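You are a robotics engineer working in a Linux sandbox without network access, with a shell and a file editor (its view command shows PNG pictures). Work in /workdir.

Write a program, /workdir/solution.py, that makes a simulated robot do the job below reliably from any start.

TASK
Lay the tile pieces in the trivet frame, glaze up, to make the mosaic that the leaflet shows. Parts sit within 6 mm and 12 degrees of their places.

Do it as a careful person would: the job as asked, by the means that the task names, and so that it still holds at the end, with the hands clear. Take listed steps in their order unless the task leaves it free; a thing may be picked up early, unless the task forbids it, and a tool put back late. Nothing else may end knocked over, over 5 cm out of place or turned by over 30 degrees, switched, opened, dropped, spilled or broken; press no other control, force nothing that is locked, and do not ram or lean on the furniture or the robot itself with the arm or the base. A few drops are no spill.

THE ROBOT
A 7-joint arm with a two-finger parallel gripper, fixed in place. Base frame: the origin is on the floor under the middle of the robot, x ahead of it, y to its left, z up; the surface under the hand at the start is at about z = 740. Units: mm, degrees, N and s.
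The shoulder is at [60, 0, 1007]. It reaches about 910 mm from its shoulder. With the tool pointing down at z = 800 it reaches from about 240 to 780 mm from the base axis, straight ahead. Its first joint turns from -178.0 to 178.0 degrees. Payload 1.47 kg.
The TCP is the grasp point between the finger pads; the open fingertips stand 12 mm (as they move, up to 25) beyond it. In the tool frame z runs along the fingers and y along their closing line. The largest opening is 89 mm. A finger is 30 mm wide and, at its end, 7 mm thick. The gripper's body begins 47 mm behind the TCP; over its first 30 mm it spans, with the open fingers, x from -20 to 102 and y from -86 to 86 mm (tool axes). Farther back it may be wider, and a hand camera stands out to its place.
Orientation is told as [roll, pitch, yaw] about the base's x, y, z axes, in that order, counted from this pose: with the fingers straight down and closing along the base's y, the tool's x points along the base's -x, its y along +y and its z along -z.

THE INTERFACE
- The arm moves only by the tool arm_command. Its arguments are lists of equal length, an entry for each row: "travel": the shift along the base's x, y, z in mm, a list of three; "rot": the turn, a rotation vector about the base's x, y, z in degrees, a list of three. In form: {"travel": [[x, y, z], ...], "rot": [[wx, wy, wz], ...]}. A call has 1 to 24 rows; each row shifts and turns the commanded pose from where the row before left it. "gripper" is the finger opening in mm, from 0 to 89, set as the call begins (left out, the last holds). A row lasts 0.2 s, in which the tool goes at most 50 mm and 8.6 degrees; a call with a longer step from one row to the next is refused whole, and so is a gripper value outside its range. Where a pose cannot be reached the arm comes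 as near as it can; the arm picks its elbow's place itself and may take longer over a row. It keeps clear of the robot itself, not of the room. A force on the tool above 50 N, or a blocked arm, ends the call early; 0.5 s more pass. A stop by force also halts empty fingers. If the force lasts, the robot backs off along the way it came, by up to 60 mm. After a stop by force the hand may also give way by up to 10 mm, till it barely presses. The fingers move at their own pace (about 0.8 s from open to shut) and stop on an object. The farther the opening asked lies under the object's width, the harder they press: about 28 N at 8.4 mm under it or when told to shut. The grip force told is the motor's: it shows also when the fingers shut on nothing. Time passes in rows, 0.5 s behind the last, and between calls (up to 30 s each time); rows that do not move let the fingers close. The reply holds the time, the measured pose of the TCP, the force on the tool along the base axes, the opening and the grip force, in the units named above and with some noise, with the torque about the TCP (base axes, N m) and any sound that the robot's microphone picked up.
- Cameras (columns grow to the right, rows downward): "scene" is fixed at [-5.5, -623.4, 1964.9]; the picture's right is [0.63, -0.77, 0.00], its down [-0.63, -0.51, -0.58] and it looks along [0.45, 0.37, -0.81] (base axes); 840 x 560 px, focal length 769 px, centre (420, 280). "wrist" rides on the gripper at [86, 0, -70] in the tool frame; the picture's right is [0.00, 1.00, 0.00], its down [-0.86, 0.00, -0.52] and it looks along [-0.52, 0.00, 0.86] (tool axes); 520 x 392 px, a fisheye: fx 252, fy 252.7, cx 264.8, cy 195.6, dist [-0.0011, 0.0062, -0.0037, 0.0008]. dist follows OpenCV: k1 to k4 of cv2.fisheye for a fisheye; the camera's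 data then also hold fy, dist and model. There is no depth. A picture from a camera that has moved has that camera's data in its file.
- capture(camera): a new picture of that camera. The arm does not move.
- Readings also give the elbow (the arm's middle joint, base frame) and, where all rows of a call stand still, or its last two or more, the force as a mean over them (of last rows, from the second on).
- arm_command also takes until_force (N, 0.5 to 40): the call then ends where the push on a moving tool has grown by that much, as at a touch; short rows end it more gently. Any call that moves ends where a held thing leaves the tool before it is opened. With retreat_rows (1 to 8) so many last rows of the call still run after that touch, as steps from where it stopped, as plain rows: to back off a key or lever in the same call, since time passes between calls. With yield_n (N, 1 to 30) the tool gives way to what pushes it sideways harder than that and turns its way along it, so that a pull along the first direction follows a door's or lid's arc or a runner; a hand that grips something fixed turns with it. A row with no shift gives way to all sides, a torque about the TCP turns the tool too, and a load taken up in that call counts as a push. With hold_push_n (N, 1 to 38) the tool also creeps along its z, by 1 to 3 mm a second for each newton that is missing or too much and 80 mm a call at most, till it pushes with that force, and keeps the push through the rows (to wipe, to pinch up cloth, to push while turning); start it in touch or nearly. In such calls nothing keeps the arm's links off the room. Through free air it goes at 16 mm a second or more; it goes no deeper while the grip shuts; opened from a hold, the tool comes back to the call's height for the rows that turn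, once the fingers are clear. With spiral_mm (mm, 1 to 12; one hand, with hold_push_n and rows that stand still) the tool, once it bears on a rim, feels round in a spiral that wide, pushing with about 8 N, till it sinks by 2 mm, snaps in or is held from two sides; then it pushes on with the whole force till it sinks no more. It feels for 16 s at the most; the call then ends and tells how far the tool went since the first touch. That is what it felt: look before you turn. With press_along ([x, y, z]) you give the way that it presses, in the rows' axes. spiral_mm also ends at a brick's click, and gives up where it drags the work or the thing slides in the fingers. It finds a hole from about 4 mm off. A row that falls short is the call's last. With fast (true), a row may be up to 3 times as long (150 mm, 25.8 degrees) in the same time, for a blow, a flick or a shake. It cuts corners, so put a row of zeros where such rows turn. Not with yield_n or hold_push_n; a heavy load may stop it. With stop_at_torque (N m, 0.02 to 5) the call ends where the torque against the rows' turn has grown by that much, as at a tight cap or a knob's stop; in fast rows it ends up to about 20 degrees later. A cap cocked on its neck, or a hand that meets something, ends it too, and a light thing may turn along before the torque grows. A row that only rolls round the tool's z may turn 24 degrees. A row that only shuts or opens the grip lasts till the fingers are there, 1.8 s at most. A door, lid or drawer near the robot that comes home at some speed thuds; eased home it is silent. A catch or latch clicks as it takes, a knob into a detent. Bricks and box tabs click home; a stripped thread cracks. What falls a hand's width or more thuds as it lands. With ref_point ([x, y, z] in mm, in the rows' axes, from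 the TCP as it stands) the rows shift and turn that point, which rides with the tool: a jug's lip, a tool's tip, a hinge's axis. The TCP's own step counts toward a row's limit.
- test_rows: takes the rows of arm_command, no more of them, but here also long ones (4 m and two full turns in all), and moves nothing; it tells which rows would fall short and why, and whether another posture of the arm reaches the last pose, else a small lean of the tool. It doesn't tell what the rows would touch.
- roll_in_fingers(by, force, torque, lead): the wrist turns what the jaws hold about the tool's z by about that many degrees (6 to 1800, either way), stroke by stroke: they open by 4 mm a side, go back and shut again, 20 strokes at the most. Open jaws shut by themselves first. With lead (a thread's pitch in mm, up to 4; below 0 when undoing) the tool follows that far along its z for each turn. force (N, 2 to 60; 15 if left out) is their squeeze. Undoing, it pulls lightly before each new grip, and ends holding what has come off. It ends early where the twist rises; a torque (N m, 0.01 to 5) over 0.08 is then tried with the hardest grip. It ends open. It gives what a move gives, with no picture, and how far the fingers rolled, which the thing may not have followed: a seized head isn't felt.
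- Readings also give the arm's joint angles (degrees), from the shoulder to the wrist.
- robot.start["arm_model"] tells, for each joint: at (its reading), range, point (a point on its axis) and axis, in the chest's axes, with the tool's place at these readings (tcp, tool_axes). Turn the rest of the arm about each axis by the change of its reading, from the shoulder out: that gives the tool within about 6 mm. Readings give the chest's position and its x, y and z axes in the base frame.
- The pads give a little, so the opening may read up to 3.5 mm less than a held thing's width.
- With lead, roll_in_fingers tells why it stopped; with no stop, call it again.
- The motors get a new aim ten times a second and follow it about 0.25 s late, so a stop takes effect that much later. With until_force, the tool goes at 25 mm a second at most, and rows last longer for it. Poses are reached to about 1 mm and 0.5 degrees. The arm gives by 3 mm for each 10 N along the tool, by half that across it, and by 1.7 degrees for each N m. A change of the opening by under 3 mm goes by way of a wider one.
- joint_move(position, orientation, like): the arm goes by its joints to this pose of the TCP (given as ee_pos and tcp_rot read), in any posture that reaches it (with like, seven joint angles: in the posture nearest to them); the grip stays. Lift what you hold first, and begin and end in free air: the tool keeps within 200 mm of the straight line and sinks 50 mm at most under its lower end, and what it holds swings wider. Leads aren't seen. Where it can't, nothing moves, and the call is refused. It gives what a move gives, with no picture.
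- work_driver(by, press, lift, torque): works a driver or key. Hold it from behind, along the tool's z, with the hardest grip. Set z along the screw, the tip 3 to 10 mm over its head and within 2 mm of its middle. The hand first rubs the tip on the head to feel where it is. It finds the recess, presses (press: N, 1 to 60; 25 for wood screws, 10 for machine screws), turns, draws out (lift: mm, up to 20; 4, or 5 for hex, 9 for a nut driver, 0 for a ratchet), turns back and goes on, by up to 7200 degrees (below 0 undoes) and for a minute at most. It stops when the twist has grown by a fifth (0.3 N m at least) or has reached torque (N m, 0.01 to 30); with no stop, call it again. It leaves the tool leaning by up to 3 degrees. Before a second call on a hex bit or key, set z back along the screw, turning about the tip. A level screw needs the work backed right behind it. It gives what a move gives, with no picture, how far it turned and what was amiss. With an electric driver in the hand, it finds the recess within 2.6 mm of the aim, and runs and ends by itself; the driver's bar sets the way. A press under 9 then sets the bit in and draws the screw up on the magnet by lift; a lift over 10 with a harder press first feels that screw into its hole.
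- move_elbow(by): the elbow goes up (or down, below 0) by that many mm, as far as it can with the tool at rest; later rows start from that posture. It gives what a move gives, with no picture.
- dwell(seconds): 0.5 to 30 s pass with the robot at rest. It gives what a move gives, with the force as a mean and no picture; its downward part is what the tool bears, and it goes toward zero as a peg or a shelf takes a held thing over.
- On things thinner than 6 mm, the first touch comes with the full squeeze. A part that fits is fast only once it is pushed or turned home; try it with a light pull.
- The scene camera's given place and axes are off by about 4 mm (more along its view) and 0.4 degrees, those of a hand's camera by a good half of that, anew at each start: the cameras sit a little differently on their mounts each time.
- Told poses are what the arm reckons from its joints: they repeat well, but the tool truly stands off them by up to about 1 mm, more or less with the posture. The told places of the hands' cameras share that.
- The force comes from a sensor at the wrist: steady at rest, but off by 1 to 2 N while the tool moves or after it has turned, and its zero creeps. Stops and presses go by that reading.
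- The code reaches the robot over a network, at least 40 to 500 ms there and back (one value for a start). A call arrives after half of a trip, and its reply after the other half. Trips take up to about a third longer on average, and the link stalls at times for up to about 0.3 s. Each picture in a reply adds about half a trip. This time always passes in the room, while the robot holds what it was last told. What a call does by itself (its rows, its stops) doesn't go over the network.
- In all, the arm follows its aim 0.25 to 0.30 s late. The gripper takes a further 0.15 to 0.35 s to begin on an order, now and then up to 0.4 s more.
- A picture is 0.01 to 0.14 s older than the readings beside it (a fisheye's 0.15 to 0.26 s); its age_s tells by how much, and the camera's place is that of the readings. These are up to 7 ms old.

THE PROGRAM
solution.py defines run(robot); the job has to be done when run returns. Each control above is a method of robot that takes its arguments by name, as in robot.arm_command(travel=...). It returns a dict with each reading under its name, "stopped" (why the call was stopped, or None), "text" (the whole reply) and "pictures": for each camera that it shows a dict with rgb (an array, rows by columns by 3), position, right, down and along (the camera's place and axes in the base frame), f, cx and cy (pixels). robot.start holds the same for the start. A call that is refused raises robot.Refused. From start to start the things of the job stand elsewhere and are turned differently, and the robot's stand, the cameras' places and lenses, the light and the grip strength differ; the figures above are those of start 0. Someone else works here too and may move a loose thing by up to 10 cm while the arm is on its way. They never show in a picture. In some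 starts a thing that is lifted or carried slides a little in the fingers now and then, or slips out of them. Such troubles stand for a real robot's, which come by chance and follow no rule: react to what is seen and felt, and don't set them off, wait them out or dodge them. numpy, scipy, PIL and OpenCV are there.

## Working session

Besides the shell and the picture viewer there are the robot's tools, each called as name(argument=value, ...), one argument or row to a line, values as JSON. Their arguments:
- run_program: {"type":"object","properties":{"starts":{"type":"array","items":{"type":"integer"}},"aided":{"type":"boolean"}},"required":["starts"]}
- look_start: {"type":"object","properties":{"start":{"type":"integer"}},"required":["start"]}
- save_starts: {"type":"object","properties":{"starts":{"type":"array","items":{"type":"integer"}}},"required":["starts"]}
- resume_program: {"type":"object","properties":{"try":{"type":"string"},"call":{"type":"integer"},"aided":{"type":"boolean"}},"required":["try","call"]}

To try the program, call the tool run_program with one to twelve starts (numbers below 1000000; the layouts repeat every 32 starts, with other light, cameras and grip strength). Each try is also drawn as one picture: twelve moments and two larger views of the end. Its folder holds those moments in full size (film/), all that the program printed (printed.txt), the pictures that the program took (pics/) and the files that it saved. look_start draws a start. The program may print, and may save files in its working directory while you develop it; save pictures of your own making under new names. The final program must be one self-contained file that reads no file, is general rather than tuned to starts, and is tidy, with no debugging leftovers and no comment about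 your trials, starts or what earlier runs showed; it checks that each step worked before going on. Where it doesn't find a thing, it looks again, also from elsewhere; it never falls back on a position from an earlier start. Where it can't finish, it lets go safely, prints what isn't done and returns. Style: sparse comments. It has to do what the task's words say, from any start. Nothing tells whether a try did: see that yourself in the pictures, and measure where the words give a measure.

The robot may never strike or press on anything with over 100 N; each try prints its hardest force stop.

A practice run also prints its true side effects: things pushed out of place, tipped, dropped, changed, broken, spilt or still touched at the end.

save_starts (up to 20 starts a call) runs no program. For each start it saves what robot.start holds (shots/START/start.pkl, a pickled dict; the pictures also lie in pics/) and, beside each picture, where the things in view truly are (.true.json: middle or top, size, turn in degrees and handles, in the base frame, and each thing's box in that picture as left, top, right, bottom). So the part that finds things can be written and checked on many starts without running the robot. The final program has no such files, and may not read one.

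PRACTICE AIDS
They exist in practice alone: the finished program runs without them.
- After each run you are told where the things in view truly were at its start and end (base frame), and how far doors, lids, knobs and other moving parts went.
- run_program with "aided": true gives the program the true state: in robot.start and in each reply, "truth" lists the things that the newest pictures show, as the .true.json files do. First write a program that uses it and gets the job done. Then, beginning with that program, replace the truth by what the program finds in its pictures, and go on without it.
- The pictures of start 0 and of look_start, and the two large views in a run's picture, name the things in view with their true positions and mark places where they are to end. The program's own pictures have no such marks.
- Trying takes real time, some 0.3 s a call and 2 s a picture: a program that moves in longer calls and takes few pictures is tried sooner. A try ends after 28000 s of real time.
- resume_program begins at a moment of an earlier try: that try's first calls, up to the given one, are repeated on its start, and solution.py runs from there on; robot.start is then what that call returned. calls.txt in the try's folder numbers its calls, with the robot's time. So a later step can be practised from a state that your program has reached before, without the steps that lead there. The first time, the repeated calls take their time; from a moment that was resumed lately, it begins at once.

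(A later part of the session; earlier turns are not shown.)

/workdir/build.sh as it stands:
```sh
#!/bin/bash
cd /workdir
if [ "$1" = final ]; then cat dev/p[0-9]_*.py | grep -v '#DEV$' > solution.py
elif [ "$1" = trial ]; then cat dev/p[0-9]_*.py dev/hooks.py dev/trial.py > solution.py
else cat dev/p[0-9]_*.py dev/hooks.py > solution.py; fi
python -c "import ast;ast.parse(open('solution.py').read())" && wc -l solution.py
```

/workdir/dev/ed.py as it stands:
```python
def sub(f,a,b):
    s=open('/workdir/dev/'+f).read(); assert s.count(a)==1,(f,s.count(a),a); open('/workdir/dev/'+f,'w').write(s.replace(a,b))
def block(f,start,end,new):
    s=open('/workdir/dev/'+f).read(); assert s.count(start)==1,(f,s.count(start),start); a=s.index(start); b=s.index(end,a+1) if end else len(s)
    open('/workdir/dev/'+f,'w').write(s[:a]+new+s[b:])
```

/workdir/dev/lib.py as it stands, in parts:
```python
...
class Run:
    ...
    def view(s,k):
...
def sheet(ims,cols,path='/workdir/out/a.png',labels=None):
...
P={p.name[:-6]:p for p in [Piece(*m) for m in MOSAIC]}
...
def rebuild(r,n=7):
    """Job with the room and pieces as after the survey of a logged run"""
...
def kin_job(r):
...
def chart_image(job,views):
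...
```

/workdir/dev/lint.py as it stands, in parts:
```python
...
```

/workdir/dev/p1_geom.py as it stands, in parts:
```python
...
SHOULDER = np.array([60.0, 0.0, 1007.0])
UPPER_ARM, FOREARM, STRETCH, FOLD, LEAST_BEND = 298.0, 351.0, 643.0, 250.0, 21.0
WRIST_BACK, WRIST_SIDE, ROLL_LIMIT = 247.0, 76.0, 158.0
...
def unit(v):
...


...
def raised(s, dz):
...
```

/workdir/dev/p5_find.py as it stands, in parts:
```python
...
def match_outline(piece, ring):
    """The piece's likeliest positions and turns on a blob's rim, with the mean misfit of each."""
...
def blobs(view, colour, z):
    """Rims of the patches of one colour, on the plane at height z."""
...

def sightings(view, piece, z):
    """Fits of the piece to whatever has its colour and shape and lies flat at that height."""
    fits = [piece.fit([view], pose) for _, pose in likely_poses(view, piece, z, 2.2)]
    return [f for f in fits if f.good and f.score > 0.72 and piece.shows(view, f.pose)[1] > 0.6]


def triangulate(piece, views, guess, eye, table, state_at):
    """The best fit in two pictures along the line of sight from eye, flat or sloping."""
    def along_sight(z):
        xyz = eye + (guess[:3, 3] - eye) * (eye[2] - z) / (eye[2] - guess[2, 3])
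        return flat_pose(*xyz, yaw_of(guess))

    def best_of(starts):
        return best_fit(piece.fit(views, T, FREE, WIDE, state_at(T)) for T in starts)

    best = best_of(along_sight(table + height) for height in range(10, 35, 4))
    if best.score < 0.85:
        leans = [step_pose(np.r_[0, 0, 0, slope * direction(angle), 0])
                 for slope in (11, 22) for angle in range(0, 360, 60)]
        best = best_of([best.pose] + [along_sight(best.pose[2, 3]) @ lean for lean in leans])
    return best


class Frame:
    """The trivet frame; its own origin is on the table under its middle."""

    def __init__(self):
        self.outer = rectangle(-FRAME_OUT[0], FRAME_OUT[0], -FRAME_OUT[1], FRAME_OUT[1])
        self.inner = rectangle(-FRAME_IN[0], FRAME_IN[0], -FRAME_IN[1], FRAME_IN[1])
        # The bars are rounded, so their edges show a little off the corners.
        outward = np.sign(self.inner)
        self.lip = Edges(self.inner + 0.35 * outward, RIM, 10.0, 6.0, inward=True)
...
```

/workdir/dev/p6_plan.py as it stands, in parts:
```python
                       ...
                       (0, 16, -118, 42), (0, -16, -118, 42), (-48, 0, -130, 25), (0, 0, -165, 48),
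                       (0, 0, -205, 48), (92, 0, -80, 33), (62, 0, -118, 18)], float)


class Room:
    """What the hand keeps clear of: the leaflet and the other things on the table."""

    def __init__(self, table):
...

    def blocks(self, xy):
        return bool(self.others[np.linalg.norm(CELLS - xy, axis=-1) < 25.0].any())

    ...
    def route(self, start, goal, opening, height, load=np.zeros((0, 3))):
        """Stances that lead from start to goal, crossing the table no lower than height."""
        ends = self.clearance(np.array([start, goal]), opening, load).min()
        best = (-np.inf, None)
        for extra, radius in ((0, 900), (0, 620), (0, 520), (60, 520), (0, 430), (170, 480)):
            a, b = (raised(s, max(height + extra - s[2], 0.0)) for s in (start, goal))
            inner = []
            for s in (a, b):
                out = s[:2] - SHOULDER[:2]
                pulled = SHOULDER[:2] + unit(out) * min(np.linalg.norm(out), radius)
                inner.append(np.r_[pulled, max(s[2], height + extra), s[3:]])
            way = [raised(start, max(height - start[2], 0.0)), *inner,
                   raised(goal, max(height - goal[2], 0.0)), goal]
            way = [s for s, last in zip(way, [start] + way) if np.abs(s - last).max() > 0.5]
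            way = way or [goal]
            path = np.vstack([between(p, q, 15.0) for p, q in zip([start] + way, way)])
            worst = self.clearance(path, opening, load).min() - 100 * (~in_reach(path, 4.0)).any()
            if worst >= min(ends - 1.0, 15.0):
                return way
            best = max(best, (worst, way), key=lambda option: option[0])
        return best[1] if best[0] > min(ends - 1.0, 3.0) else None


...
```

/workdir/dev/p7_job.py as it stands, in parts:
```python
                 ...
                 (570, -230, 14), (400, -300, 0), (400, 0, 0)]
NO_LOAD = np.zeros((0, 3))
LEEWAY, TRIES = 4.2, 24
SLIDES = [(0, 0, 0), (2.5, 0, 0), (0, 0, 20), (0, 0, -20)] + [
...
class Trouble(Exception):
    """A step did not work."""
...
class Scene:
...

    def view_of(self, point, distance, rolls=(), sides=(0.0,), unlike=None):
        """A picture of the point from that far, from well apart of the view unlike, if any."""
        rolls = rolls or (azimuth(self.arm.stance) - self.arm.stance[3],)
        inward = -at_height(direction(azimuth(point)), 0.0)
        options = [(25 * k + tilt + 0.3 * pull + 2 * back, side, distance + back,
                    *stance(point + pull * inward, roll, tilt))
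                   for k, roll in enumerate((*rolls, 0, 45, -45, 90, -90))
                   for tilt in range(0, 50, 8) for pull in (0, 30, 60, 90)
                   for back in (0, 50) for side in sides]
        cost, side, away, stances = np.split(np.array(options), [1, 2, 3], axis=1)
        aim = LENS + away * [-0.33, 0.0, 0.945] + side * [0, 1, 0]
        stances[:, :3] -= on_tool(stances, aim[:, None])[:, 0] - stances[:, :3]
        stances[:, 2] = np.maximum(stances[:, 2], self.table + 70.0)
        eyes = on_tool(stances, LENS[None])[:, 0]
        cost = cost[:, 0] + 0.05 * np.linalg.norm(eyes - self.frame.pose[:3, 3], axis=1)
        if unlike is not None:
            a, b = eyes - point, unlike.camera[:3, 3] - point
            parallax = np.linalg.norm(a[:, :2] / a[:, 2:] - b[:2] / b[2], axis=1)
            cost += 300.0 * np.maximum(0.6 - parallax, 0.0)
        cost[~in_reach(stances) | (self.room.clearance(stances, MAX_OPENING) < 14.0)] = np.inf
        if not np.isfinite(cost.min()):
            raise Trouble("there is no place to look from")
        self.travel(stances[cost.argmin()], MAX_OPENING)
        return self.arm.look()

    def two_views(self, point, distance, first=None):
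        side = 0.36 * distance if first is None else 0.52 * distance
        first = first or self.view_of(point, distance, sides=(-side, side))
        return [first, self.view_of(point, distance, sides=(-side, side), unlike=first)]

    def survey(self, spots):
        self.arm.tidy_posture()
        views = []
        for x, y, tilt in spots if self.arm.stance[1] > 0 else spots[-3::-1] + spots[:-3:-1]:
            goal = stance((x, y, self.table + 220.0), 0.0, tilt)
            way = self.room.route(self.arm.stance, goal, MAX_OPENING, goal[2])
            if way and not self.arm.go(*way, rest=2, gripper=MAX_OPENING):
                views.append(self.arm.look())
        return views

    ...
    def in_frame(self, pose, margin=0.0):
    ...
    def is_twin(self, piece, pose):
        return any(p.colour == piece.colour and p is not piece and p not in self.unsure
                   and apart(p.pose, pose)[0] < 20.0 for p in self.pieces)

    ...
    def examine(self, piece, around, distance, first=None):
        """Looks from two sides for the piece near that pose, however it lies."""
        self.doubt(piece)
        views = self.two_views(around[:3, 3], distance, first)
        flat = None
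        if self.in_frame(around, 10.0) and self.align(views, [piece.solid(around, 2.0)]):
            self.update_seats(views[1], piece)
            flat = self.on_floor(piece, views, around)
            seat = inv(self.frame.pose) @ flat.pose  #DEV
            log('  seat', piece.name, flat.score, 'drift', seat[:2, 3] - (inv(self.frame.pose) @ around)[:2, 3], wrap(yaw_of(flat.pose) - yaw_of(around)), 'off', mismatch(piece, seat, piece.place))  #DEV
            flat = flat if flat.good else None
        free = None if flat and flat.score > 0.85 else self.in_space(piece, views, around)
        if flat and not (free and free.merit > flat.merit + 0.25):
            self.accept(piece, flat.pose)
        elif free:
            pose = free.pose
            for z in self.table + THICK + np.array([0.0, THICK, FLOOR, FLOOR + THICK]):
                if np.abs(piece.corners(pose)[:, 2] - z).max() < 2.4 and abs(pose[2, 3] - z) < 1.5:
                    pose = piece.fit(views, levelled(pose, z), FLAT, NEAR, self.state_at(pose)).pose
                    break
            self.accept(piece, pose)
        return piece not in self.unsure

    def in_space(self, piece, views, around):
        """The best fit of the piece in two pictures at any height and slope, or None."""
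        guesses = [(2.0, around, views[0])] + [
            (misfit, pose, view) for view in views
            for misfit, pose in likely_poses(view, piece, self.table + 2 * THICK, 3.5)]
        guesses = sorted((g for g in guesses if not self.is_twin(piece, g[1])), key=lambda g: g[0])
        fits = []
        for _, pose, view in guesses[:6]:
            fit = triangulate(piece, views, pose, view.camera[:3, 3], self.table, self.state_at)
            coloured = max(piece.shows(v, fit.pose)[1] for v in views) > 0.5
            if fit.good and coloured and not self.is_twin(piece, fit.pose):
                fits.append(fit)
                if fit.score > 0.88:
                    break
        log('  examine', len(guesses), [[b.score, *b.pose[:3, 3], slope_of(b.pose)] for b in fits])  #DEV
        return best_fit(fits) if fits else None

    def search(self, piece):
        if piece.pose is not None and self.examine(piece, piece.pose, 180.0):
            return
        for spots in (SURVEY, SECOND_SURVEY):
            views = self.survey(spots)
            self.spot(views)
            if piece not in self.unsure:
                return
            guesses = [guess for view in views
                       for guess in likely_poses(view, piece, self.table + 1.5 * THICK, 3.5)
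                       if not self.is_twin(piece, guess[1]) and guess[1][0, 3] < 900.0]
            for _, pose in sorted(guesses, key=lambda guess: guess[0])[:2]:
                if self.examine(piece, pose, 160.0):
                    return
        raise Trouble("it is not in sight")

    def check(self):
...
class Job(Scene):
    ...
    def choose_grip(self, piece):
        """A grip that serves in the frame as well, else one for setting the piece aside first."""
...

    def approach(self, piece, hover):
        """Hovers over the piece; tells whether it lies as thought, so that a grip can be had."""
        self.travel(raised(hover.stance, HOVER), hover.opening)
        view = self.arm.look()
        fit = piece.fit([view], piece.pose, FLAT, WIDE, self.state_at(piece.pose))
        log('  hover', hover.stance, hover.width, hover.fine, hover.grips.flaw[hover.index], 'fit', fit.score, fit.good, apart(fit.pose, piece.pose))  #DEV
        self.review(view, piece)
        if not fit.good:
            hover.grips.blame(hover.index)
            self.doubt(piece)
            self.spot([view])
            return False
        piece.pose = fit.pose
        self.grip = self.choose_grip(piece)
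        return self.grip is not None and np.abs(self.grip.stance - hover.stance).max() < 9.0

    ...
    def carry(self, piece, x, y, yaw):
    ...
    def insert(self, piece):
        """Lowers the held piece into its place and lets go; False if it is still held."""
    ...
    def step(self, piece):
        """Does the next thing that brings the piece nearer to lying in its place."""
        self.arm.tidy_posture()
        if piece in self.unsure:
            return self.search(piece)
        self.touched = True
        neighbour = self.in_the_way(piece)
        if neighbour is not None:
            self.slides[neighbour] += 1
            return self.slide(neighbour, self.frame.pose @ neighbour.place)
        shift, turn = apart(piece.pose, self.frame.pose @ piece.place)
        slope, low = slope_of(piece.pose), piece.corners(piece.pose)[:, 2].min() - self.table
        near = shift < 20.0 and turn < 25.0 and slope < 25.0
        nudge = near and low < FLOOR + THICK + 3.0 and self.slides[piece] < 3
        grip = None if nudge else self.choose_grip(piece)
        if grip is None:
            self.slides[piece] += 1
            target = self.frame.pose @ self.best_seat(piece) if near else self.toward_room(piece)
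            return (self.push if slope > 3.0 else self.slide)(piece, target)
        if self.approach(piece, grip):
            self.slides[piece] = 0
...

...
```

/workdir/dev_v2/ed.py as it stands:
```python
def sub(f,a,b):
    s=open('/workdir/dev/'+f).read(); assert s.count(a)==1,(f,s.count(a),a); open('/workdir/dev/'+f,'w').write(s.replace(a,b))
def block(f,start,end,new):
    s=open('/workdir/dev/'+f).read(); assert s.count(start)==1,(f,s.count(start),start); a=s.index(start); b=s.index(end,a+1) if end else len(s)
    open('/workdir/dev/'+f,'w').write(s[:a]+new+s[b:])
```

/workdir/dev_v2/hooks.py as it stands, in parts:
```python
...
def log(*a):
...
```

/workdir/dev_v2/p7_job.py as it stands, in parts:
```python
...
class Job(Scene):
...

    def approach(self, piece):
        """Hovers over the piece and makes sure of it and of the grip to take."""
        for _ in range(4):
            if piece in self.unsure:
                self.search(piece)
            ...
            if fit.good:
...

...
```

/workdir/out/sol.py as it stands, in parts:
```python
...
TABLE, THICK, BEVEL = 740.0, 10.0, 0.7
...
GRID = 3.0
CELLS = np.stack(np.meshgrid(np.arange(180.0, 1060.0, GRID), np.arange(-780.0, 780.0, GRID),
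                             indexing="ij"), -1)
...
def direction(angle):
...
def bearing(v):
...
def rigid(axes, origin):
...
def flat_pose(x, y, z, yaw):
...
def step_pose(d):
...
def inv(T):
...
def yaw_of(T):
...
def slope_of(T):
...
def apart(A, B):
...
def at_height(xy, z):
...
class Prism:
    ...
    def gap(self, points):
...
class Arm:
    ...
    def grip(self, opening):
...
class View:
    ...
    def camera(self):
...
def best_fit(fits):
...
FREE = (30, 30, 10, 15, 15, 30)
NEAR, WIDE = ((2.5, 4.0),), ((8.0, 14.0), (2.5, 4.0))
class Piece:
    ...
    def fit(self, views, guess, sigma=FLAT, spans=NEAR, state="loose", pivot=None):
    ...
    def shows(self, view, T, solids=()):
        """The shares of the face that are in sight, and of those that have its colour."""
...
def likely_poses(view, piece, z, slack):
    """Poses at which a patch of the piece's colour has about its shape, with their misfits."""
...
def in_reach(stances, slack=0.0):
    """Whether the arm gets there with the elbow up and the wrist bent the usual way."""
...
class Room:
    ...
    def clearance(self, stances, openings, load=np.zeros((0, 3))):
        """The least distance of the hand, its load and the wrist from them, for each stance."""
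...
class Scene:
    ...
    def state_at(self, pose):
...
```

```bash
cd /workdir && grep -n "643.0" dev/p*.py; python - <<'E'
import sys; sys.path.insert(0,'dev')
from ed import *
sub('p1_geom.py','643.0, 250.0, 21.0','643.0, 170.0, 21.0')
block('p6_plan.py','''        for extra, radius in ((0, 900)''','''            way = [raised(start, max(height''','''        for extra, nearest, farthest, lean in DETOURS:
            inner = []
            for s in (start, goal):
                out = s[:2] - SHOULDER[:2]
                xy = SHOULDER[:2] + unit(out) * np.clip(np.linalg.norm(out), nearest, farthest)
                inner.append(np.r_[xy, max(s[2], height + extra), s[3], lean * s[4]])
''')
sub('p6_plan.py','''(92, 0, -80, 33), (62, 0, -118, 18)], float)
''','''(92, 0, -80, 33), (62, 0, -118, 18)], float)
# Ways across the table: added height, least and most distance from the shoulder, share of tilt.
DETOURS = [(0, 0, 900, 1), (0, 0, 620, 1), (0, 0, 520, 1), (60, 0, 520, 1), (0, 0, 430, 1),
           (170, 0, 480, 1), (30, 450, 520, 1), (60, 420, 520, 0.5), (90, 400, 460, 0),
           (210, 400, 460, 0)]
''')
sub('p7_job.py','''        grip = None if nudge else self.choose_grip(piece)
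        if grip is None:''','''        self.grip = None if nudge else self.choose_grip(piece)
        if self.grip is None:''')
sub('p7_job.py','''        if self.approach(piece, grip):''','''        if self.approach(piece):''')
sub('p7_job.py','''    def approach(self, piece, hover):
        """Hovers over the piece; tells whether it lies as thought, so that a grip can be had."""
''','''    def approach(self, piece):
        """Hovers over the piece; tells whether it lies as thought, so that a grip can be had."""
        hover = self.grip
''')
E
time OMP_NUM_THREADS=1 python /tmp/q.py 2>&1 | cut -c1-230
```

```text
dev/p1_geom.py:8:UPPER_ARM, FOREARM, STRETCH, FOLD, LEAST_BEND = 298.0, 351.0, 643.0, 250.0, 21.0
015_start10 91 fail 0 nogrip 0 carry 88 0 | | []
015_start12 101 fail 0 nogrip 0 carry 99 0 | | []
015_start15 100 fail 0 nogrip 0 carry 95 0 | | []
015_start16 79 fail 0 nogrip 1 carry 73 0 | | [[744.0, 405.0]]
015_start17 80 fail 0 nogrip 0 carry 73 0 | | []
015_start18 90 fail 0 nogrip 0 carry 85 0 | | []
015_start19 103 fail 0 nogrip 1 carry 94 0 | | [[822.0, 395.0]]
014_start2 107 fail 0 nogrip 3 carry 96 0 | | [[913.0, -297.0], [854.0, -374.0], [549.0, 318.0]]
014_start3 96 fail 0 nogrip 0 carry 90 0 | | []
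014_start4 85 fail 0 nogrip 1 carry 79 0 | | [[571.0, 303.0]]
014_start5 82 fail 1 nogrip 7 carry 74 0 [ 772. -408.  801.  -54.   34.] [899.  88. 770.   9.  40.] | | [[836.0, -489.0], [777.0, -566.0], [729.0, -604.0], [707.0, -602.0]]
012_start0 77 fail 0 nogrip 5 carry 63 0 | | [[803.0, -512.0], [796.0, -533.0], [767.0, -550.0], [811.0, -532.0]]
012_start1 88 fail 1 nogrip 0 carry 85 0 [638. 374. 818.  41.  40.] [ 441. -324.  769.  -25.    0.] | | []
012_start7 62 fail 0 nogrip 0 carry 62 0 | | []
012_start8 85 fail 0 nogrip 0 carry 81 0 | | []
012_start14 83 fail 0 nogrip 8 carry 74 0 | | [[846.0, -388.0], [834.0, -421.0], [782.0, -499.0], [865.0, -338.0]]
011_start6 87 fail 0 nogrip 2 carry 79 0 | | [[889.0, -322.0], [847.0, -410.0]]
011_start9 92 fail 0 nogrip 0 carry 86 0 | | []
011_start11 96 fail 0 nogrip 2 carry 88 0 | | [[927.0, -219.0], [910.0, -218.0]]
011_start13 87 fail 0 nogrip 4 carry 84 0 | | [[916.0, 404.0], [897.0, 373.0], [942.0, 359.0], [759.0, 412.0]]
[1771    2   34 1648    0]
real	2m7.459s
user	4m8.195s
sys	0m1.505s
```

```bash
cd /workdir && grep -n "tall" dev/p*.py; cat > /tmp/r.py <<'E'
import sys,time; sys.path.insert(0,'/workdir/dev')
from lib import *
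np.set_printoptions(precision=0,suppress=True,linewidth=200)
ims=[]
for name,xy in (('014_start2',(549,318)),('014_start4',(571,303)),('012_start1',(441,-324)),('014_start5',(899,88))):
    r=Run(name); job=kin_job(r); views=[r.view(k) for k in range(7)]
    im=np.ascontiguousarray(chart_image(job,views).astype(np.uint8))
    i,j=np.rint((np.array(xy)-CELLS[0,0])/GRID).astype(int); cv2.circle(im,(int(im.shape[1]-1-j),int(im.shape[0]-1-i)),8,(255,255,0),1)
    ims.append(im)
    if name=='012_start1':
        a,b=np.array([638,374,818,41,40.]),np.array([441,-324,819,-25,0.]); print(job.room.clearance(np.array([a,b]),89.),in_reach(np.array([a,b])))
    if name=='014_start5':
        a,b=np.array([772,-408,801,-54,34.]),np.array([899,88,820,9,40.]); print(job.room.clearance(np.array([a,b,raised(a,9)]),89.),in_reach(np.array([a,b,raised(a,9)])))
sheet(ims,2)
E
python /tmp/r.py
```

```text
dev/p6_plan.py:65:        self.tall = 190.0
dev/p6_plan.py:90:        """Takes known things out of the map; what is left counts as tall unless it is small."""
dev/p6_plan.py:124:        for distance, tall in zip(self.levels, (40.0, self.tall)):
dev/p6_plan.py:126:            gap = np.minimum(gap, np.hypot(aside, np.maximum(height - tall, 0.0)))
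[ 8. 95.] [False  True]
[37. 18. 41.] [ True  True  True]
```

View /workdir/out/a.png

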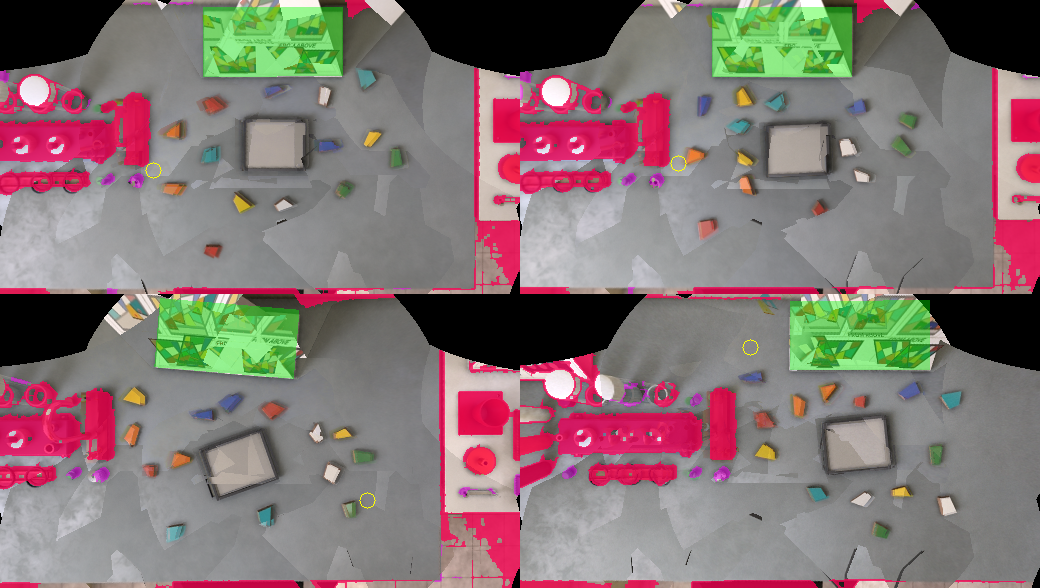

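```bash
cd /workdir && python - <<'E'
import sys; sys.path.insert(0,'dev')
from ed import *
sub('p6_plan.py','''            worst = self.clearance(path, opening, load).min() - 100 * (~in_reach(path, 4.0)).any()
''','''            reached = in_reach(path, 4.0)
            if not reached[reached.argmax():].all():
                continue
            worst = self.clearance(path, opening, load).min()
''')
sub('p6_plan.py','''        self.tall = 190.0
''','')
sub('p6_plan.py','(40.0, self.tall)','(40.0, 190.0)')
E
sed -n '/large green piece 50.9/,/small yellow piece/p' runs/015_start16/log.txt | cut -c1-200 | tr '\n' ';' | sed 's/;    #view/ #/g' | tr ';' '\n'
python - <<'E'
import sys; sys.path.insert(0,'/workdir/dev')
from lib import *
r=Run('015_start16'); ks=[11,12,13,14,15,16,17,18,19,20,21,22]
sheet([cv2.resize(r.view(k).rgb,None,fx=.62,fy=.62,interpolation=cv2.INTER_AREA) for k in ks],4,labels=ks)
E
```

```text
large green piece 50.90
  gaps [] # 10
  hover [467.37 -90.44 767.65 -16.61 0.00] 56.37 True 0.12 fit 1.00 True [0.45 0.03]
  there [1.05 -0.12 0.35 -0.23 0.00]
  grip 0.03 27.60 [1.15 -0.12 0.75 -0.23 0.10] [0.10 0.00 0.80] # 11
  held 0.94 0.82 [0.54 0.14 -0.44] [0.03 -0.20 -0.03] slope 0.05
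  TROUBLE stopped in row 8: the held thing left the tool
 the commanded pose is now the measured one
large green piece 72.70 # 12 # 13
  frame 0.94 96 [0.18 0.25] -0.11 0.06
  frame 0.90 90 [-0.18 -1.00] -0.13 0.08
  seat large green piece 0.08 drift [5.79 -11.60] -3.49 off 128.50
  examine 1 [] # 14 # 15 # 16 # 17 # 18 # 19 # 20 # 21 # 22
  examine 1 [] # 23 # 24
  examine 1 [] # 25 # 26 # 27 # 28 # 29 # 30 # 31 # 32
large green piece 130.90
  gaps [] # 33
  hover [523.56 -35.53 770.46 -106.71 -20.00] 36.57 True 2.40 fit 0.58 False [3.46 0.88]
large green piece 135.50 # 34 # 35
  examine 3 [[1.00 517.35 -53.63 757.34 36.97]]
large green piece 140.60
  gaps [] # 36
  hover [519.87 -56.50 774.76 1.41 -12.00] 56.37 False 0.24 fit 0.91 True [2.37 0.20]
large green piece 147.00
  gaps [] # 37
  hover [515.76 -55.99 773.40 1.61 0.00] 56.37 False 0.12 fit 1.00 True [1.36 0.06]
large green piece 150.20
  gaps [] # 38
  hover [518.72 -56.73 773.86 1.55 -12.00] 56.37 False 0.24 fit 1.00 True [0.38 0.04]
  there [-0.16 0.62 -0.10 0.07 0.00]
  grip 0.43 27.90 [-0.16 0.52 0.30 0.07 0.00] [-0.10 -0.20 0.90] # 39
  held 0.90 0.73 [8.17 -5.95 6.26] [-9.68 -1.85 12.18] slope 39.31
  aside 465.00 -210.00 None [0.50 0.50 0.50]
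large green piece 170.90
  gaps [] # 40
  hover [468.51 -197.86 770.11 60.30 0.00] 36.57 True 1.44 fit 1.00 True [7.06 12.55]
large green piece 175.70
  gaps [] # 41
  hover [472.48 -191.92 770.11 47.76 0.00] 36.57 True 1.44 fit 1.00 True [0.29 0.09]
  there [-0.25 -0.35 -0.51 -0.36 -0.10]
  grip -0.27 27.50 [-0.15 -0.35 -0.21 -0.36 -0.10] [0.00 0.10 0.50] # 42
  held 0.91 0.79 [-0.49 0.16 -0.56] [-0.02 0.33 0.11] slope 0.41 # 43
  held 1.00 0.89 [-0.23 -0.05 -0.29] [-0.01 0.28 -0.05] slope 0.28
  frame 0.88 42 [0.69 0.91] -0.09 0.13
  over [0.01 -0.08 12.10] 0.13
  down [0.00 -0.25] 0.00 lift 0.50  [0.11 -0.18 0.40] 0.13 [0.10 0.00 -0.20] # 44 # 45
  frame 0.90 60 [-0.01 -0.11] -0.16 0.06
  frame 0.97 106 [-0.30 -0.18] -0.24 0.02
  seat large green piece 0.94 drift [-0.60 -0.11] -0.84 off 0.66
small yellow piece 201.50
```

View /workdir/out/a.png

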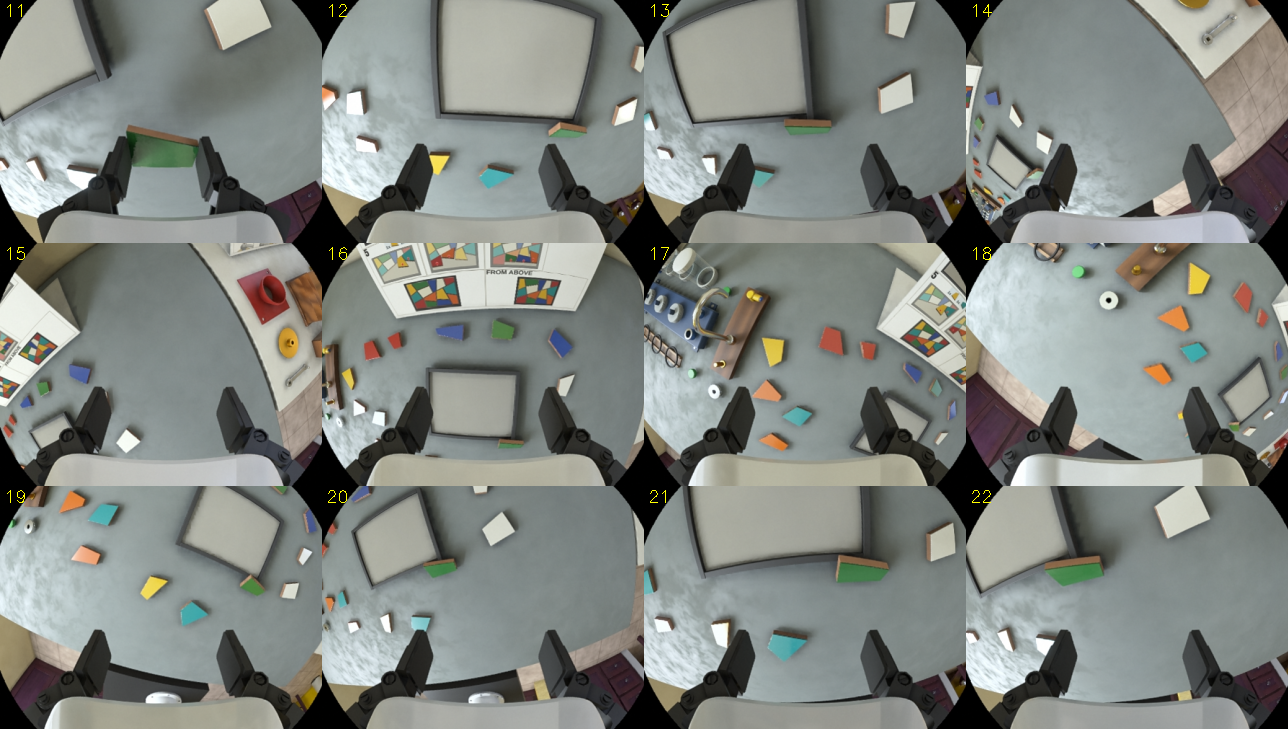

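```bash
cd /workdir && cp -r dev dev_v3 && python - <<'E'
import sys; sys.path.insert(0,'dev')
from ed import *
sub('p5_find.py','''def sightings(view, piece, z):''','''def lean(slope, angle):
    return step_pose(np.r_[0, 0, 0, slope * direction(angle), 0])


LEANS = [lean(slope, angle) for slope in range(15, 66, 10)
         for angle in np.linspace(0.0, 360.0, 6 + slope // 2, endpoint=False)]


def leaning_poses(view, piece, table):
    """Sloping poses at which a patch of the piece's colour has its shape, with their misfits."""
    eye, z = view.camera[:3, 3], table + 2 * THICK
    found = []
    for ring, area in blobs(view, piece.colour, z):
        rays = unit(at_height(ring, z) - eye)
        if not 0.15 < area / piece.area < 2.0 or rays[:, 2].max() > -0.45:
            continue
        for turn in LEANS:
            local = rays @ turn[:3, :3]
            if local[:, 2].max() < -0.15:
                rim = local[:, :2] / -local[:, 2:]
                depth = np.sqrt(piece.area / abs(cv2.contourArea(rim.astype(np.float32))))
                misfit, middle, yaw = match_outline(piece, rim * depth)[0]
                pose = rigid(turn[:3, :3], eye) @ flat_pose(*middle, -depth, yaw)
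                if misfit < 2.0 and -0.16 * np.linalg.norm(pose[:3, 3] - eye) < pose[2, 3] - z < 25:
                    found.append((misfit + 0.8, on_sight_line(pose, eye, z)))
    distinct = []
    for misfit, pose in sorted(found, key=lambda guess: guess[0]):
        alike = [T for _, T in distinct if apart(pose, T)[0] < 15.0]
        if len(alike) < 2 and all(np.abs(pose - T)[:3, :3].max() > 0.4 for T in alike):
            distinct.append((misfit, pose))
    return distinct


def on_sight_line(pose, eye, z):
    return rigid(pose[:3, :3], eye + (pose[:3, 3] - eye) * (eye[2] - z) / (eye[2] - pose[2, 3]))


def sightings(view, piece, z):''')
block('p5_find.py','''    def along_sight(z):''','''class Frame:''','''    def best_of(starts):
        return best_fit(piece.fit(views, T, FREE, WIDE, state_at(T)) for T in starts)

    best = best_of(on_sight_line(guess, eye, table + height) for height in range(10, 35, 4))
    if best.score < 0.85:
        middle = on_sight_line(guess, eye, best.pose[2, 3])
        best = best_of([best.pose] + [middle @ lean(slope, angle) for slope in (11, 22)
                                      for angle in range(0, 360, 60)])
    return best


''')
E
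cat > /tmp/s.py <<'E'
import sys,time; sys.path.insert(0,'/workdir/dev')
from lib import *
np.set_printoptions(precision=1,suppress=True,linewidth=200)
r=Run('015_start16'); p=P['large green']
job=rebuild(r); job.frame.pose=r.d['frame']
true=None
for k in list(range(12,36)):
    v=r.view(k); t=time.time(); g=leaning_poses(v,p,740.)
    print(k,round(time.time()-t,2),' | '.join('%.2f %s s%.0f d%.0f y%.0f'%(m,T[:2,3].round(),slope_of(T),bearing(T[:2,2]),yaw_of(T)) for m,T in g))
for a,b in ((12,13),(21,22),(23,24),(34,35)):
    vs=[r.view(a),r.view(b)]
    for v in vs:
        for m,T in leaning_poses(v,p,740.):
            t=time.time(); f=triangulate(p,vs,T,v.camera[:3,3],740.,job.state_at); print(a,round(m,2),round(f.score,2),f.good,f.pose[:3,3],round(slope_of(f.pose)),round(bearing(f.pose[:2,2])),round(yaw_of(f.pose)),round(time.time()-t,1),[np.round(p.shows(u,f.pose),2) for u in vs])
E
python /tmp/s.py
```

```text
12 0.04 2.00 [520. -51.] s35 d176 y-102
13 0.07 2.30 [519. -54.] s35 d176 y-102
14 0.05 2.69 [763. -49.] s35 d-43 y21 | 2.72 [762. -49.] s15 d159 y-108
15 0.09 1.73 [768. -42.] s15 d76 y-108 | 2.17 [769. -44.] s65 d-52 y-163
16 0.31 1.29 [769. -31.] s45 d90 y-120 | 1.64 [768. -33.] s35 d-121 y-100 | 2.58 [519. -53.] s35 d176 y-102
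17 0.06 
18 0.17 2.01 [517. -47.] s35 d176 y-109 | 2.42 [761. -13.] s25 d10 y-47 | 2.63 [764. -14.] s15 d-173 y-111 | 2.64 [516. -47.] s65 d156 y36
19 0.16 1.39 [517. -52.] s35 d176 y-106 | 2.07 [518. -50.] s65 d52 y-110
20 0.1 1.52 [518. -56.] s65 d-33 y-107 | 1.57 [517. -56.] s45 d-167 y-107
21 0.09 1.37 [518. -53.] s35 d176 y-102 | 2.42 [519. -51.] s35 d145 y-97
22 0.09 1.51 [518. -55.] s35 d176 y-102 | 2.43 [517. -59.] s45 d180 y86
23 0.1 1.33 [519. -53.] s35 d176 y-102 | 2.48 [519. -50.] s35 d145 y-97
24 0.1 1.49 [518. -55.] s35 d176 y-102 | 2.45 [517. -59.] s45 d180 y86
25 0.12 1.44 [766. -40.] s15 d76 y-112 | 2.02 [767. -41.] s55 d-46 y-169
26 0.06 2.57 [766. -49.] s55 d-46 y-159
27 0.19 1.48 [769. -38.] s15 d76 y-112 | 1.67 [768. -40.] s65 d-109 y-116
28 0.21 1.42 [769. -26.] s15 d-118 y-108 | 2.35 [770. -25.] s45 d-13 y127
29 0.19 1.53 [766. -23.] s15 d-145 y-103 | 1.92 [520. -51.] s35 d176 y-106 | 2.31 [519. -51.] s65 d147 y-165 | 2.52 [765. -22.] s35 d4 y-33
30 0.08 1.58 [518. -49.] s35 d176 y-106 | 2.46 [518. -49.] s35 d35 y118
31 0.12 1.17 [517. -53.] s45 d180 y-103 | 1.34 [517. -52.] s25 d30 y-109
32 0.06 
33 0.04 
34 0.18 1.58 [519. -55.] s35 d176 y-102 | 1.72 [757. -39.] s15 d132 y-117 | 2.49 [758. -40.] s25 d-30 y174 | 2.67 [518. -59.] s55 d-166 y-121
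35 0.07 1.08 [516. -55.] s45 d180 y-103 | 1.20 [517. -57.] s25 d-90 y-97
12 2.0 0.92 True [517.4 -53.5 757.9] 36 177 -104 0.4 [array([1., 1.]), array([1., 1.])]
12 2.3 0.92 True [517.4 -53.5 757.9] 36 177 -104 0.4 [array([1., 1.]), array([1., 1.])]
21 1.37 0.99 True [517.2 -53.6 758.4] 37 178 -104 0.4 [array([1., 1.]), array([1., 1.])]
21 2.42 0.86 True [517.2 -52.1 757.4] 36 174 -103 0.4 [array([1., 1.]), array([1., 1.])]
21 1.51 0.99 True [517.2 -53.6 758.4] 37 178 -104 0.4 [array([1., 1.]), array([1., 1.])]
21 2.43 0.6 False [514.8 -57.2 754.1] 35 169 66 1.2 [array([1. , 0.9]), array([1. , 0.9])]
23 1.33 0.99 True [517.2 -53.8 758. ] 37 178 -104 0.4 [array([1., 1.]), array([1., 1.])]
23 2.48 0.99 True [517.2 -53.8 757.9] 37 178 -104 1.0 [array([1., 1.]), array([1., 1.])]
23 1.49 0.99 True [517.2 -53.8 758. ] 37 178 -104 0.4 [array([1., 1.]), array([1., 1.])]
23 2.45 0.6 False [514.8 -57.3 753.9] 35 170 66 1.0 [array([1. , 0.9]), array([1. , 0.9])]
34 1.58 1.0 True [517.3 -53.6 757.3] 37 178 -104 0.4 [array([1., 1.]), array([1., 1.])]
34 1.72 0.81 True [771.3 -26.1 749.6] 6 147 -114 1.1 [array([0.9, 0.9]), array([1. , 0.8])]
34 2.49 0.65 True [752.8 -42.3 762.6] 30 -56 178 1.2 [array([1. , 0.9]), array([1. , 0.8])]
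34 2.67 1.0 True [517.3 -53.7 757.3] 37 178 -104 1.2 [array([1., 1.]), array([1., 1.])]
34 1.08 1.0 True [517.3 -53.6 757.3] 37 178 -104 0.4 [array([1., 1.]), array([1., 1.])]
34 1.2 0.61 False [520.2 -54.1 753.4] 20 -157 -104 1.2 [array([1. , 0.6]), array([1., 1.])]
```

```bash
cd /workdir && python - <<'E'
import sys; sys.path.insert(0,'dev')
from ed import *
block('p7_job.py','''        guesses = [(2.0, around, views[0])] + [''','''        fits = []
''','''        guesses = self.clues(piece, views) + [(2.0, around, views[0])]
        guesses = sorted((g for g in guesses if not self.is_twin(piece, g[1])), key=lambda g: g[0])
''')
sub('p7_job.py','''    def in_space(self, piece, views, around):''','''    def clues(self, piece, views):
        """Misfit, pose and picture for each patch that may be the piece, the likeliest first."""
        found = [(misfit, pose, view) for view in views
                 for misfit, pose in (likely_poses(view, piece, self.table + 2 * THICK, 3.5)
                                      + leaning_poses(view, piece, self.table))
                 if not self.is_twin(piece, pose) and self.room.is_open(pose[:3, 3])]
        return sorted(found, key=lambda clue: clue[0])

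    def in_space(self, piece, views, around):''')
block('p7_job.py','''            guesses = [guess for view in views
''','''        raise Trouble("it is not in sight")
''','''            tried = []
            for _, pose, _ in self.clues(piece, views):
                if len(tried) < 3 and all(apart(pose, other)[0] > 25.0 for other in tried):
                    tried.append(pose)
                    if self.examine(piece, pose, 160.0):
                        return
''')
sub('p7_job.py','''and apart(p.pose, pose)[0] < 20.0 for p''','''and apart(p.pose, pose)[0] < 28.0 for p''')
sub('p6_plan.py','''    def blocks(self, xy):''','''    def is_open(self, point):
        """Whether a piece could lie there: near enough, and not on or behind the leaflet."""
        return np.linalg.norm(point[:2]) < 1000.0 and (
            self.leaflet is None or self.leaflet.gap(point) > 3.0)

    def blocks(self, xy):''')
sub('p7_job.py','''sides=(0.0,), unlike=None):''','''sides=(0.0,), unlike=None, face=UP):''')
sub('p7_job.py','''        if unlike is not None:
''','''        cost += 400.0 * np.maximum(0.55 - unit(eyes - point) @ face, 0.0)
        if unlike is not None:
''')
block('p7_job.py','''    def two_views(self''','''    def survey(self''','''    def two_views(self, point, distance, first=None, face=UP):
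        sides = np.array([-1.0, 1.0]) * distance * (0.36 if first is None else 0.52)
        first = first or self.view_of(point, distance, sides=sides, face=face)
        return [first, self.view_of(point, distance, sides=sides, unlike=first, face=face)]

''')
sub('p7_job.py','self.two_views(around[:3, 3], distance, first)','self.two_views(around[:3, 3], distance, first, around[:3, 2])')
sub('p7_job.py','''NO_LOAD = np.zeros((0, 3))
''','''NO_LOAD, UP = np.zeros((0, 3)), np.array([0.0, 0.0, 1.0])
''')
E
sed -n '/def in_space/,/def check/p' dev/p7_job.py; cat dev/trial_drop.py
```

```text
    def in_space(self, piece, views, around):
        """The best fit of the piece in two pictures at any height and slope, or None."""
        guesses = self.clues(piece, views) + [(2.0, around, views[0])]
        guesses = sorted((g for g in guesses if not self.is_twin(piece, g[1])), key=lambda g: g[0])
        fits = []
        for _, pose, view in guesses[:6]:
            fit = triangulate(piece, views, pose, view.camera[:3, 3], self.table, self.state_at)
            coloured = max(piece.shows(v, fit.pose)[1] for v in views) > 0.5
            if fit.good and coloured and not self.is_twin(piece, fit.pose):
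                fits.append(fit)
                if fit.score > 0.88:
                    break
        log('  examine', len(guesses), [[b.score, *b.pose[:3, 3], slope_of(b.pose)] for b in fits])  #DEV
        return best_fit(fits) if fits else None

    def search(self, piece):
        if piece.pose is not None and self.examine(piece, piece.pose, 180.0):
            return
        for spots in (SURVEY, SECOND_SURVEY):
            views = self.survey(spots)
            self.spot(views)
            if piece not in self.unsure:
                return
            tried = []
            for _, pose, _ in self.clues(piece, views):
                if len(tried) < 3 and all(apart(pose, other)[0] > 25.0 for other in tried):
                    tried.append(pose)
                    if self.examine(piece, pose, 160.0):
                        return
        raise Trouble("it is not in sight")

    def check(self):


def trial(job):
    if abs(job.arm.robot.start['ee_pos'][1] - -232.8) > 0.3: return
    P = job.pieces
    def lay(n):
        for p in P[n:]: job.tries[p] += 1000
        job.lay_all()
        for p in P[n:]: job.tries[p] -= 1000
    def safe(f, *a):
        try: f(*a)
        except Trouble as t: log('  TROUBLE in trial', t); job.recover(a[0])
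    def drop(p, x, y, yaw, clear):
        for _ in range(4):
            if job.approach(p, job.choose_grip(p)): break
        job.pick(p)
        T = job.frame.pose @ flat_pose(x, y, 0, 0) @ p.place @ flat_pose(0, 0, 0, yaw)
        job.carry(p, *T[:2, 3], yaw_of(T))
        job.arm.go(job.holding_at(p, *T[:2, 3], yaw_of(T), clear), mm=3.0, until_force=4.0)
        p.pose = levelled(T, job.table + 22); job.let_go()
        log('TRIAL dropped', p.name)
        job.examine(p, p.pose, 135.0, job.arm.look())
    safe(drop, P[0], 0, 4.0, 0, 18); lay(1)
    safe(drop, P[1], 6, 0, 0, 23); lay(2)
    safe(drop, P[2], 4, 4, 0, 18); lay(3)
    lay(4)
    safe(drop, P[4], 6, 0, 0, 23); lay(5)
    safe(drop, P[5], 0, 6, 6, 23); lay(6)
    safe(drop, P[6], 0, 0, 14, 23); lay(7)
    safe(drop, P[7], -3, 8, 0, 23); lay(8)
    safe(drop, P[8], 0, 9, 0, 23); lay(10)
    safe(drop, P[10], 0, 0, -12, 23); lay(13)
    safe(drop, P[13], 3, 6, 0, 23); lay(14)
```

```bash
cd /workdir && python - <<'E'
import sys; sys.path.insert(0,'dev')
from ed import *
block('p7_job.py','''        guesses = self.clues(piece, views) + [(2.0''','''        fits = []
''','''        guesses = [(0.0, around, views[0])] + self.clues(piece, views)
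''')
sub('p7_job.py','in guesses[:6]:','in guesses[:8]:')
E
cp dev/trial.py dev/trial_near.py
cat > dev/trial.py <<'E'


_insert = Job.insert
_dropped = set()
def _insert2(self, piece):
    rng = self.__dict__.setdefault('rng', np.random.default_rng(int(abs(self.arm.robot.start['ee_pos'][1]) * 10) + 1))
    if piece not in _dropped:
        _dropped.add(piece)
        if rng.random() < 0.75:
            target = self.frame.pose @ piece.place
            here = (self.arm.pose @ self.held)[:2, 3]
            back = unit(here - target[:2, 3])
            xy = target[:2, 3]
            if rng.random() < 0.5:
                while self.in_frame(flat_pose(*xy, 0, 0)): xy = xy + back
                xy = xy + back * rng.uniform(-20, 16)
            else:
                xy = xy + back * rng.uniform(5, 60)
            self.carry(piece, *xy, yaw_of(target) + rng.uniform(-25, 25))
            self.arm.grip(self.arm.opening + 9.0)
            self.grip = self.grip._replace(width=200.0)
            log('TRIAL dropped', piece.name, (inv(self.frame.pose) @ flat_pose(*xy, 0, 0))[:2, 3])
            raise Trouble("trial drop")
    return _insert(self, piece)
Job.insert = _insert2
E
./build.sh trial; python dev/lint.py | head
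```

```text
1888 solution.py
undefined {'trial'}
self.? {'__dict__'}
unused ['_look']
long [1861, 1863, 1869]
```

run_program(
  starts=[10,15,18],
  aided=true,
)

```text
start 10: the program ran to its end; ended at 1320 s after 755 calls; force stops 0; side effects: none; picture: runs/017_start10/film.png
truly, at the start (base frame, mm): trivet frame middle [681.0, 33.0, 749.0], turned -102.0 degrees; small tile piece middle [722.0, 335.0, 745.0], turned 105.0 degrees; small tile piece middle [713.0, -313.0, 745.0], turned -105.0 degrees; small tile piece middle [416.0, -80.0, 745.0], turned -150.0 degrees; small tile piece middle [551.0, 233.0, 745.0], turned 42.0 degrees; small tile piece middle [399.0, 43.0, 745.0], turned 48.0 degrees; small tile piece middle [491.0, 350.0, 745.0], turned -39.0 degrees; small tile piece middle [496.0, 18.0, 745.0], turned -140.0 degrees; large tile piece middle [590.0, 316.0, 745.0], turned -78.0 degrees; large tile piece middle [607.0, -160.0, 745.0], turned -2.0 degrees; large tile piece middle [718.0, -166.0, 745.0], turned -178.0 degrees; large tile piece middle [423.0, 238.0, 745.0], turned 70.0 degrees; large tile piece middle [542.0, 144.0, 745.0], turned 87.0 degrees; large tile piece middle [496.0, -178.0, 745.0], turned 83.0 degrees; large tile piece middle [453.0, -262.0, 745.0], turned -94.0 degrees; knurled valve nut middle [515.0, 425.0, 747.0], turned -90.0 degrees
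truly, at the end (base frame, mm): trivet frame middle [682.0, 33.0, 749.0], turned -102.0 degrees; small tile piece middle [718.0, -47.0, 757.0], turned -102.0 degrees; small tile piece middle [718.0, -113.0, 745.0], turned 63.0 degrees; small tile piece middle [735.0, 98.0, 757.0], turned -102.0 degrees; small tile piece middle [716.0, 16.0, 757.0], turned -101.0 degrees; small tile piece middle [637.0, 62.0, 757.0], turned -102.0 degrees; small tile piece middle [630.0, -27.0, 757.0], turned -99.0 degrees; small tile piece middle [690.0, 101.0, 757.0], turned -101.0 degrees; large tile piece middle [669.0, 50.0, 757.0], turned -101.0 degrees; large tile piece middle [738.0, 58.0, 757.0], turned -102.0 degrees; large tile piece middle [625.0, 11.0, 757.0], turned -103.0 degrees; large tile piece middle [666.0, 4.0, 757.0], turned -103.0 degrees; large tile piece middle [652.0, 106.0, 757.0], turned -101.0 degrees; large tile piece middle [682.0, -35.0, 757.0], turned -101.0 degrees; large tile piece middle [703.0, 59.0, 757.0], turned -104.0 degrees
Not done: the small white piece (there is no place to look from).
13 of 14 pieces lie in their places.
time 1319.6 views 232 troubles 17

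start 15: the program ran to its end; ended at 769 s after 515 calls; force stops 0; side effects: none; picture: runs/017_start15/film.png
truly, at the start (base frame, mm): trivet frame middle [597.0, 28.0, 749.0], turned -91.0 degrees; small tile piece middle [609.0, 186.0, 745.0], turned -83.0 degrees; small tile piece middle [456.0, -163.0, 745.0], turned -50.0 degrees; small tile piece middle [384.0, -37.0, 745.0], turned -100.0 degrees; small tile piece middle [733.0, 81.0, 745.0], turned 113.0 degrees; small tile piece middle [661.0, -332.0, 745.0], turned -119.0 degrees; small tile piece middle [476.0, 285.0, 745.0], turned -151.0 degrees; small tile piece middle [486.0, 199.0, 745.0], turned -73.0 degrees; large tile piece middle [772.0, 304.0, 745.0], turned -2.0 degrees; large tile piece middle [671.0, -167.0, 745.0], turned 79.0 degrees; large tile piece middle [580.0, -162.0, 745.0], turned -134.0 degrees; large tile piece middle [755.0, 156.0, 745.0], turned -96.0 degrees; large tile piece middle [367.0, 54.0, 745.0], turned 48.0 degrees; large tile piece middle [763.0, -282.0, 745.0], turned 10.0 degrees; large tile piece middle [527.0, -263.0, 745.0], turned -56.0 degrees
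truly, at the end (base frame, mm): trivet frame middle [597.0, 28.0, 749.0], turned -91.0 degrees; small tile piece middle [646.0, -44.0, 757.0], turned -91.0 degrees; small tile piece middle [638.0, -9.0, 757.0], turned -91.0 degrees; small tile piece middle [637.0, 100.0, 757.0], turned -94.0 degrees; small tile piece middle [635.0, 17.0, 757.0], turned -91.0 degrees; small tile piece middle [548.0, 48.0, 757.0], turned -93.0 degrees; small tile piece middle [558.0, -41.0, 757.0], turned -90.0 degrees; small tile piece middle [595.0, 95.0, 757.0], turned -91.0 degrees; large tile piece middle [581.0, 41.0, 757.0], turned -91.0 degrees; large tile piece middle [646.0, 64.0, 757.0], turned -91.0 degrees; large tile piece middle [547.0, -4.0, 757.0], turned -92.0 degrees; large tile piece middle [588.0, -4.0, 757.0], turned -90.0 degrees; large tile piece middle [556.0, 95.0, 757.0], turned -91.0 degrees; large tile piece middle [608.0, -39.0, 757.0], turned -91.0 degrees; large tile piece middle [612.0, 55.0, 757.0], turned -92.0 degrees
14 of 14 pieces lie in their places.
time 768.6 views 131 troubles 10

start 18: the program ran to its end; ended at 1079 s after 714 calls; force stops 0; side effects: none; picture: runs/017_start18/film.png
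truly, at the start (base frame, mm): trivet frame middle [605.0, 75.0, 749.0], turned -86.0 degrees; small tile piece middle [756.0, 224.0, 745.0], turned -89.0 degrees; small tile piece middle [480.0, -203.0, 745.0], turned 0.0 degrees; small tile piece middle [420.0, 24.0, 745.0], turned 111.0 degrees; small tile piece middle [756.0, 110.0, 745.0], turned 4.0 degrees; small tile piece middle [499.0, -64.0, 745.0], turned -3.0 degrees; small tile piece middle [747.0, 309.0, 745.0], turned 143.0 degrees; small tile piece middle [550.0, 249.0, 745.0], turned 174.0 degrees; large tile piece middle [419.0, 338.0, 745.0], turned 88.0 degrees; large tile piece middle [758.0, -188.0, 745.0], turned -54.0 degrees; large tile piece middle [658.0, -215.0, 745.0], turned 84.0 degrees; large tile piece middle [663.0, 307.0, 745.0], turned 29.0 degrees; large tile piece middle [744.0, 3.0, 745.0], turned 3.0 degrees; large tile piece middle [371.0, -133.0, 745.0], turned -117.0 degrees; large tile piece middle [647.0, -80.0, 745.0], turned 69.0 degrees
truly, at the end (base frame, mm): trivet frame middle [605.0, 75.0, 749.0], turned -86.0 degrees; small tile piece middle [661.0, 8.0, 757.0], turned -84.0 degrees; small tile piece middle [650.0, 41.0, 757.0], turned -87.0 degrees; small tile piece middle [637.0, 151.0, 757.0], turned -87.0 degrees; small tile piece middle [644.0, 67.0, 757.0], turned -86.0 degrees; small tile piece middle [474.0, 31.0, 745.0], turned -119.0 degrees; small tile piece middle [573.0, 2.0, 757.0], turned -84.0 degrees; small tile piece middle [594.0, 140.0, 757.0], turned -87.0 degrees; large tile piece middle [587.0, 85.0, 757.0], turned -85.0 degrees; large tile piece middle [653.0, 114.0, 757.0], turned -86.0 degrees; large tile piece middle [557.0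, 38.0, 757.0], turned -86.0 degrees; large tile piece middle [599.0, 41.0, 757.0], turned -85.0 degrees; large tile piece middle [558.0, 137.0, 757.0], turned -85.0 degrees; large tile piece middle [624.0, 9.0, 757.0], turned -86.0 degrees; large tile piece middle [618.0, 104.0, 757.0], turned -86.0 degrees
Not done: the small green piece (it is not in sight).
13 of 14 pieces lie in their places.
time 1079.3 views 210 troubles 18
```

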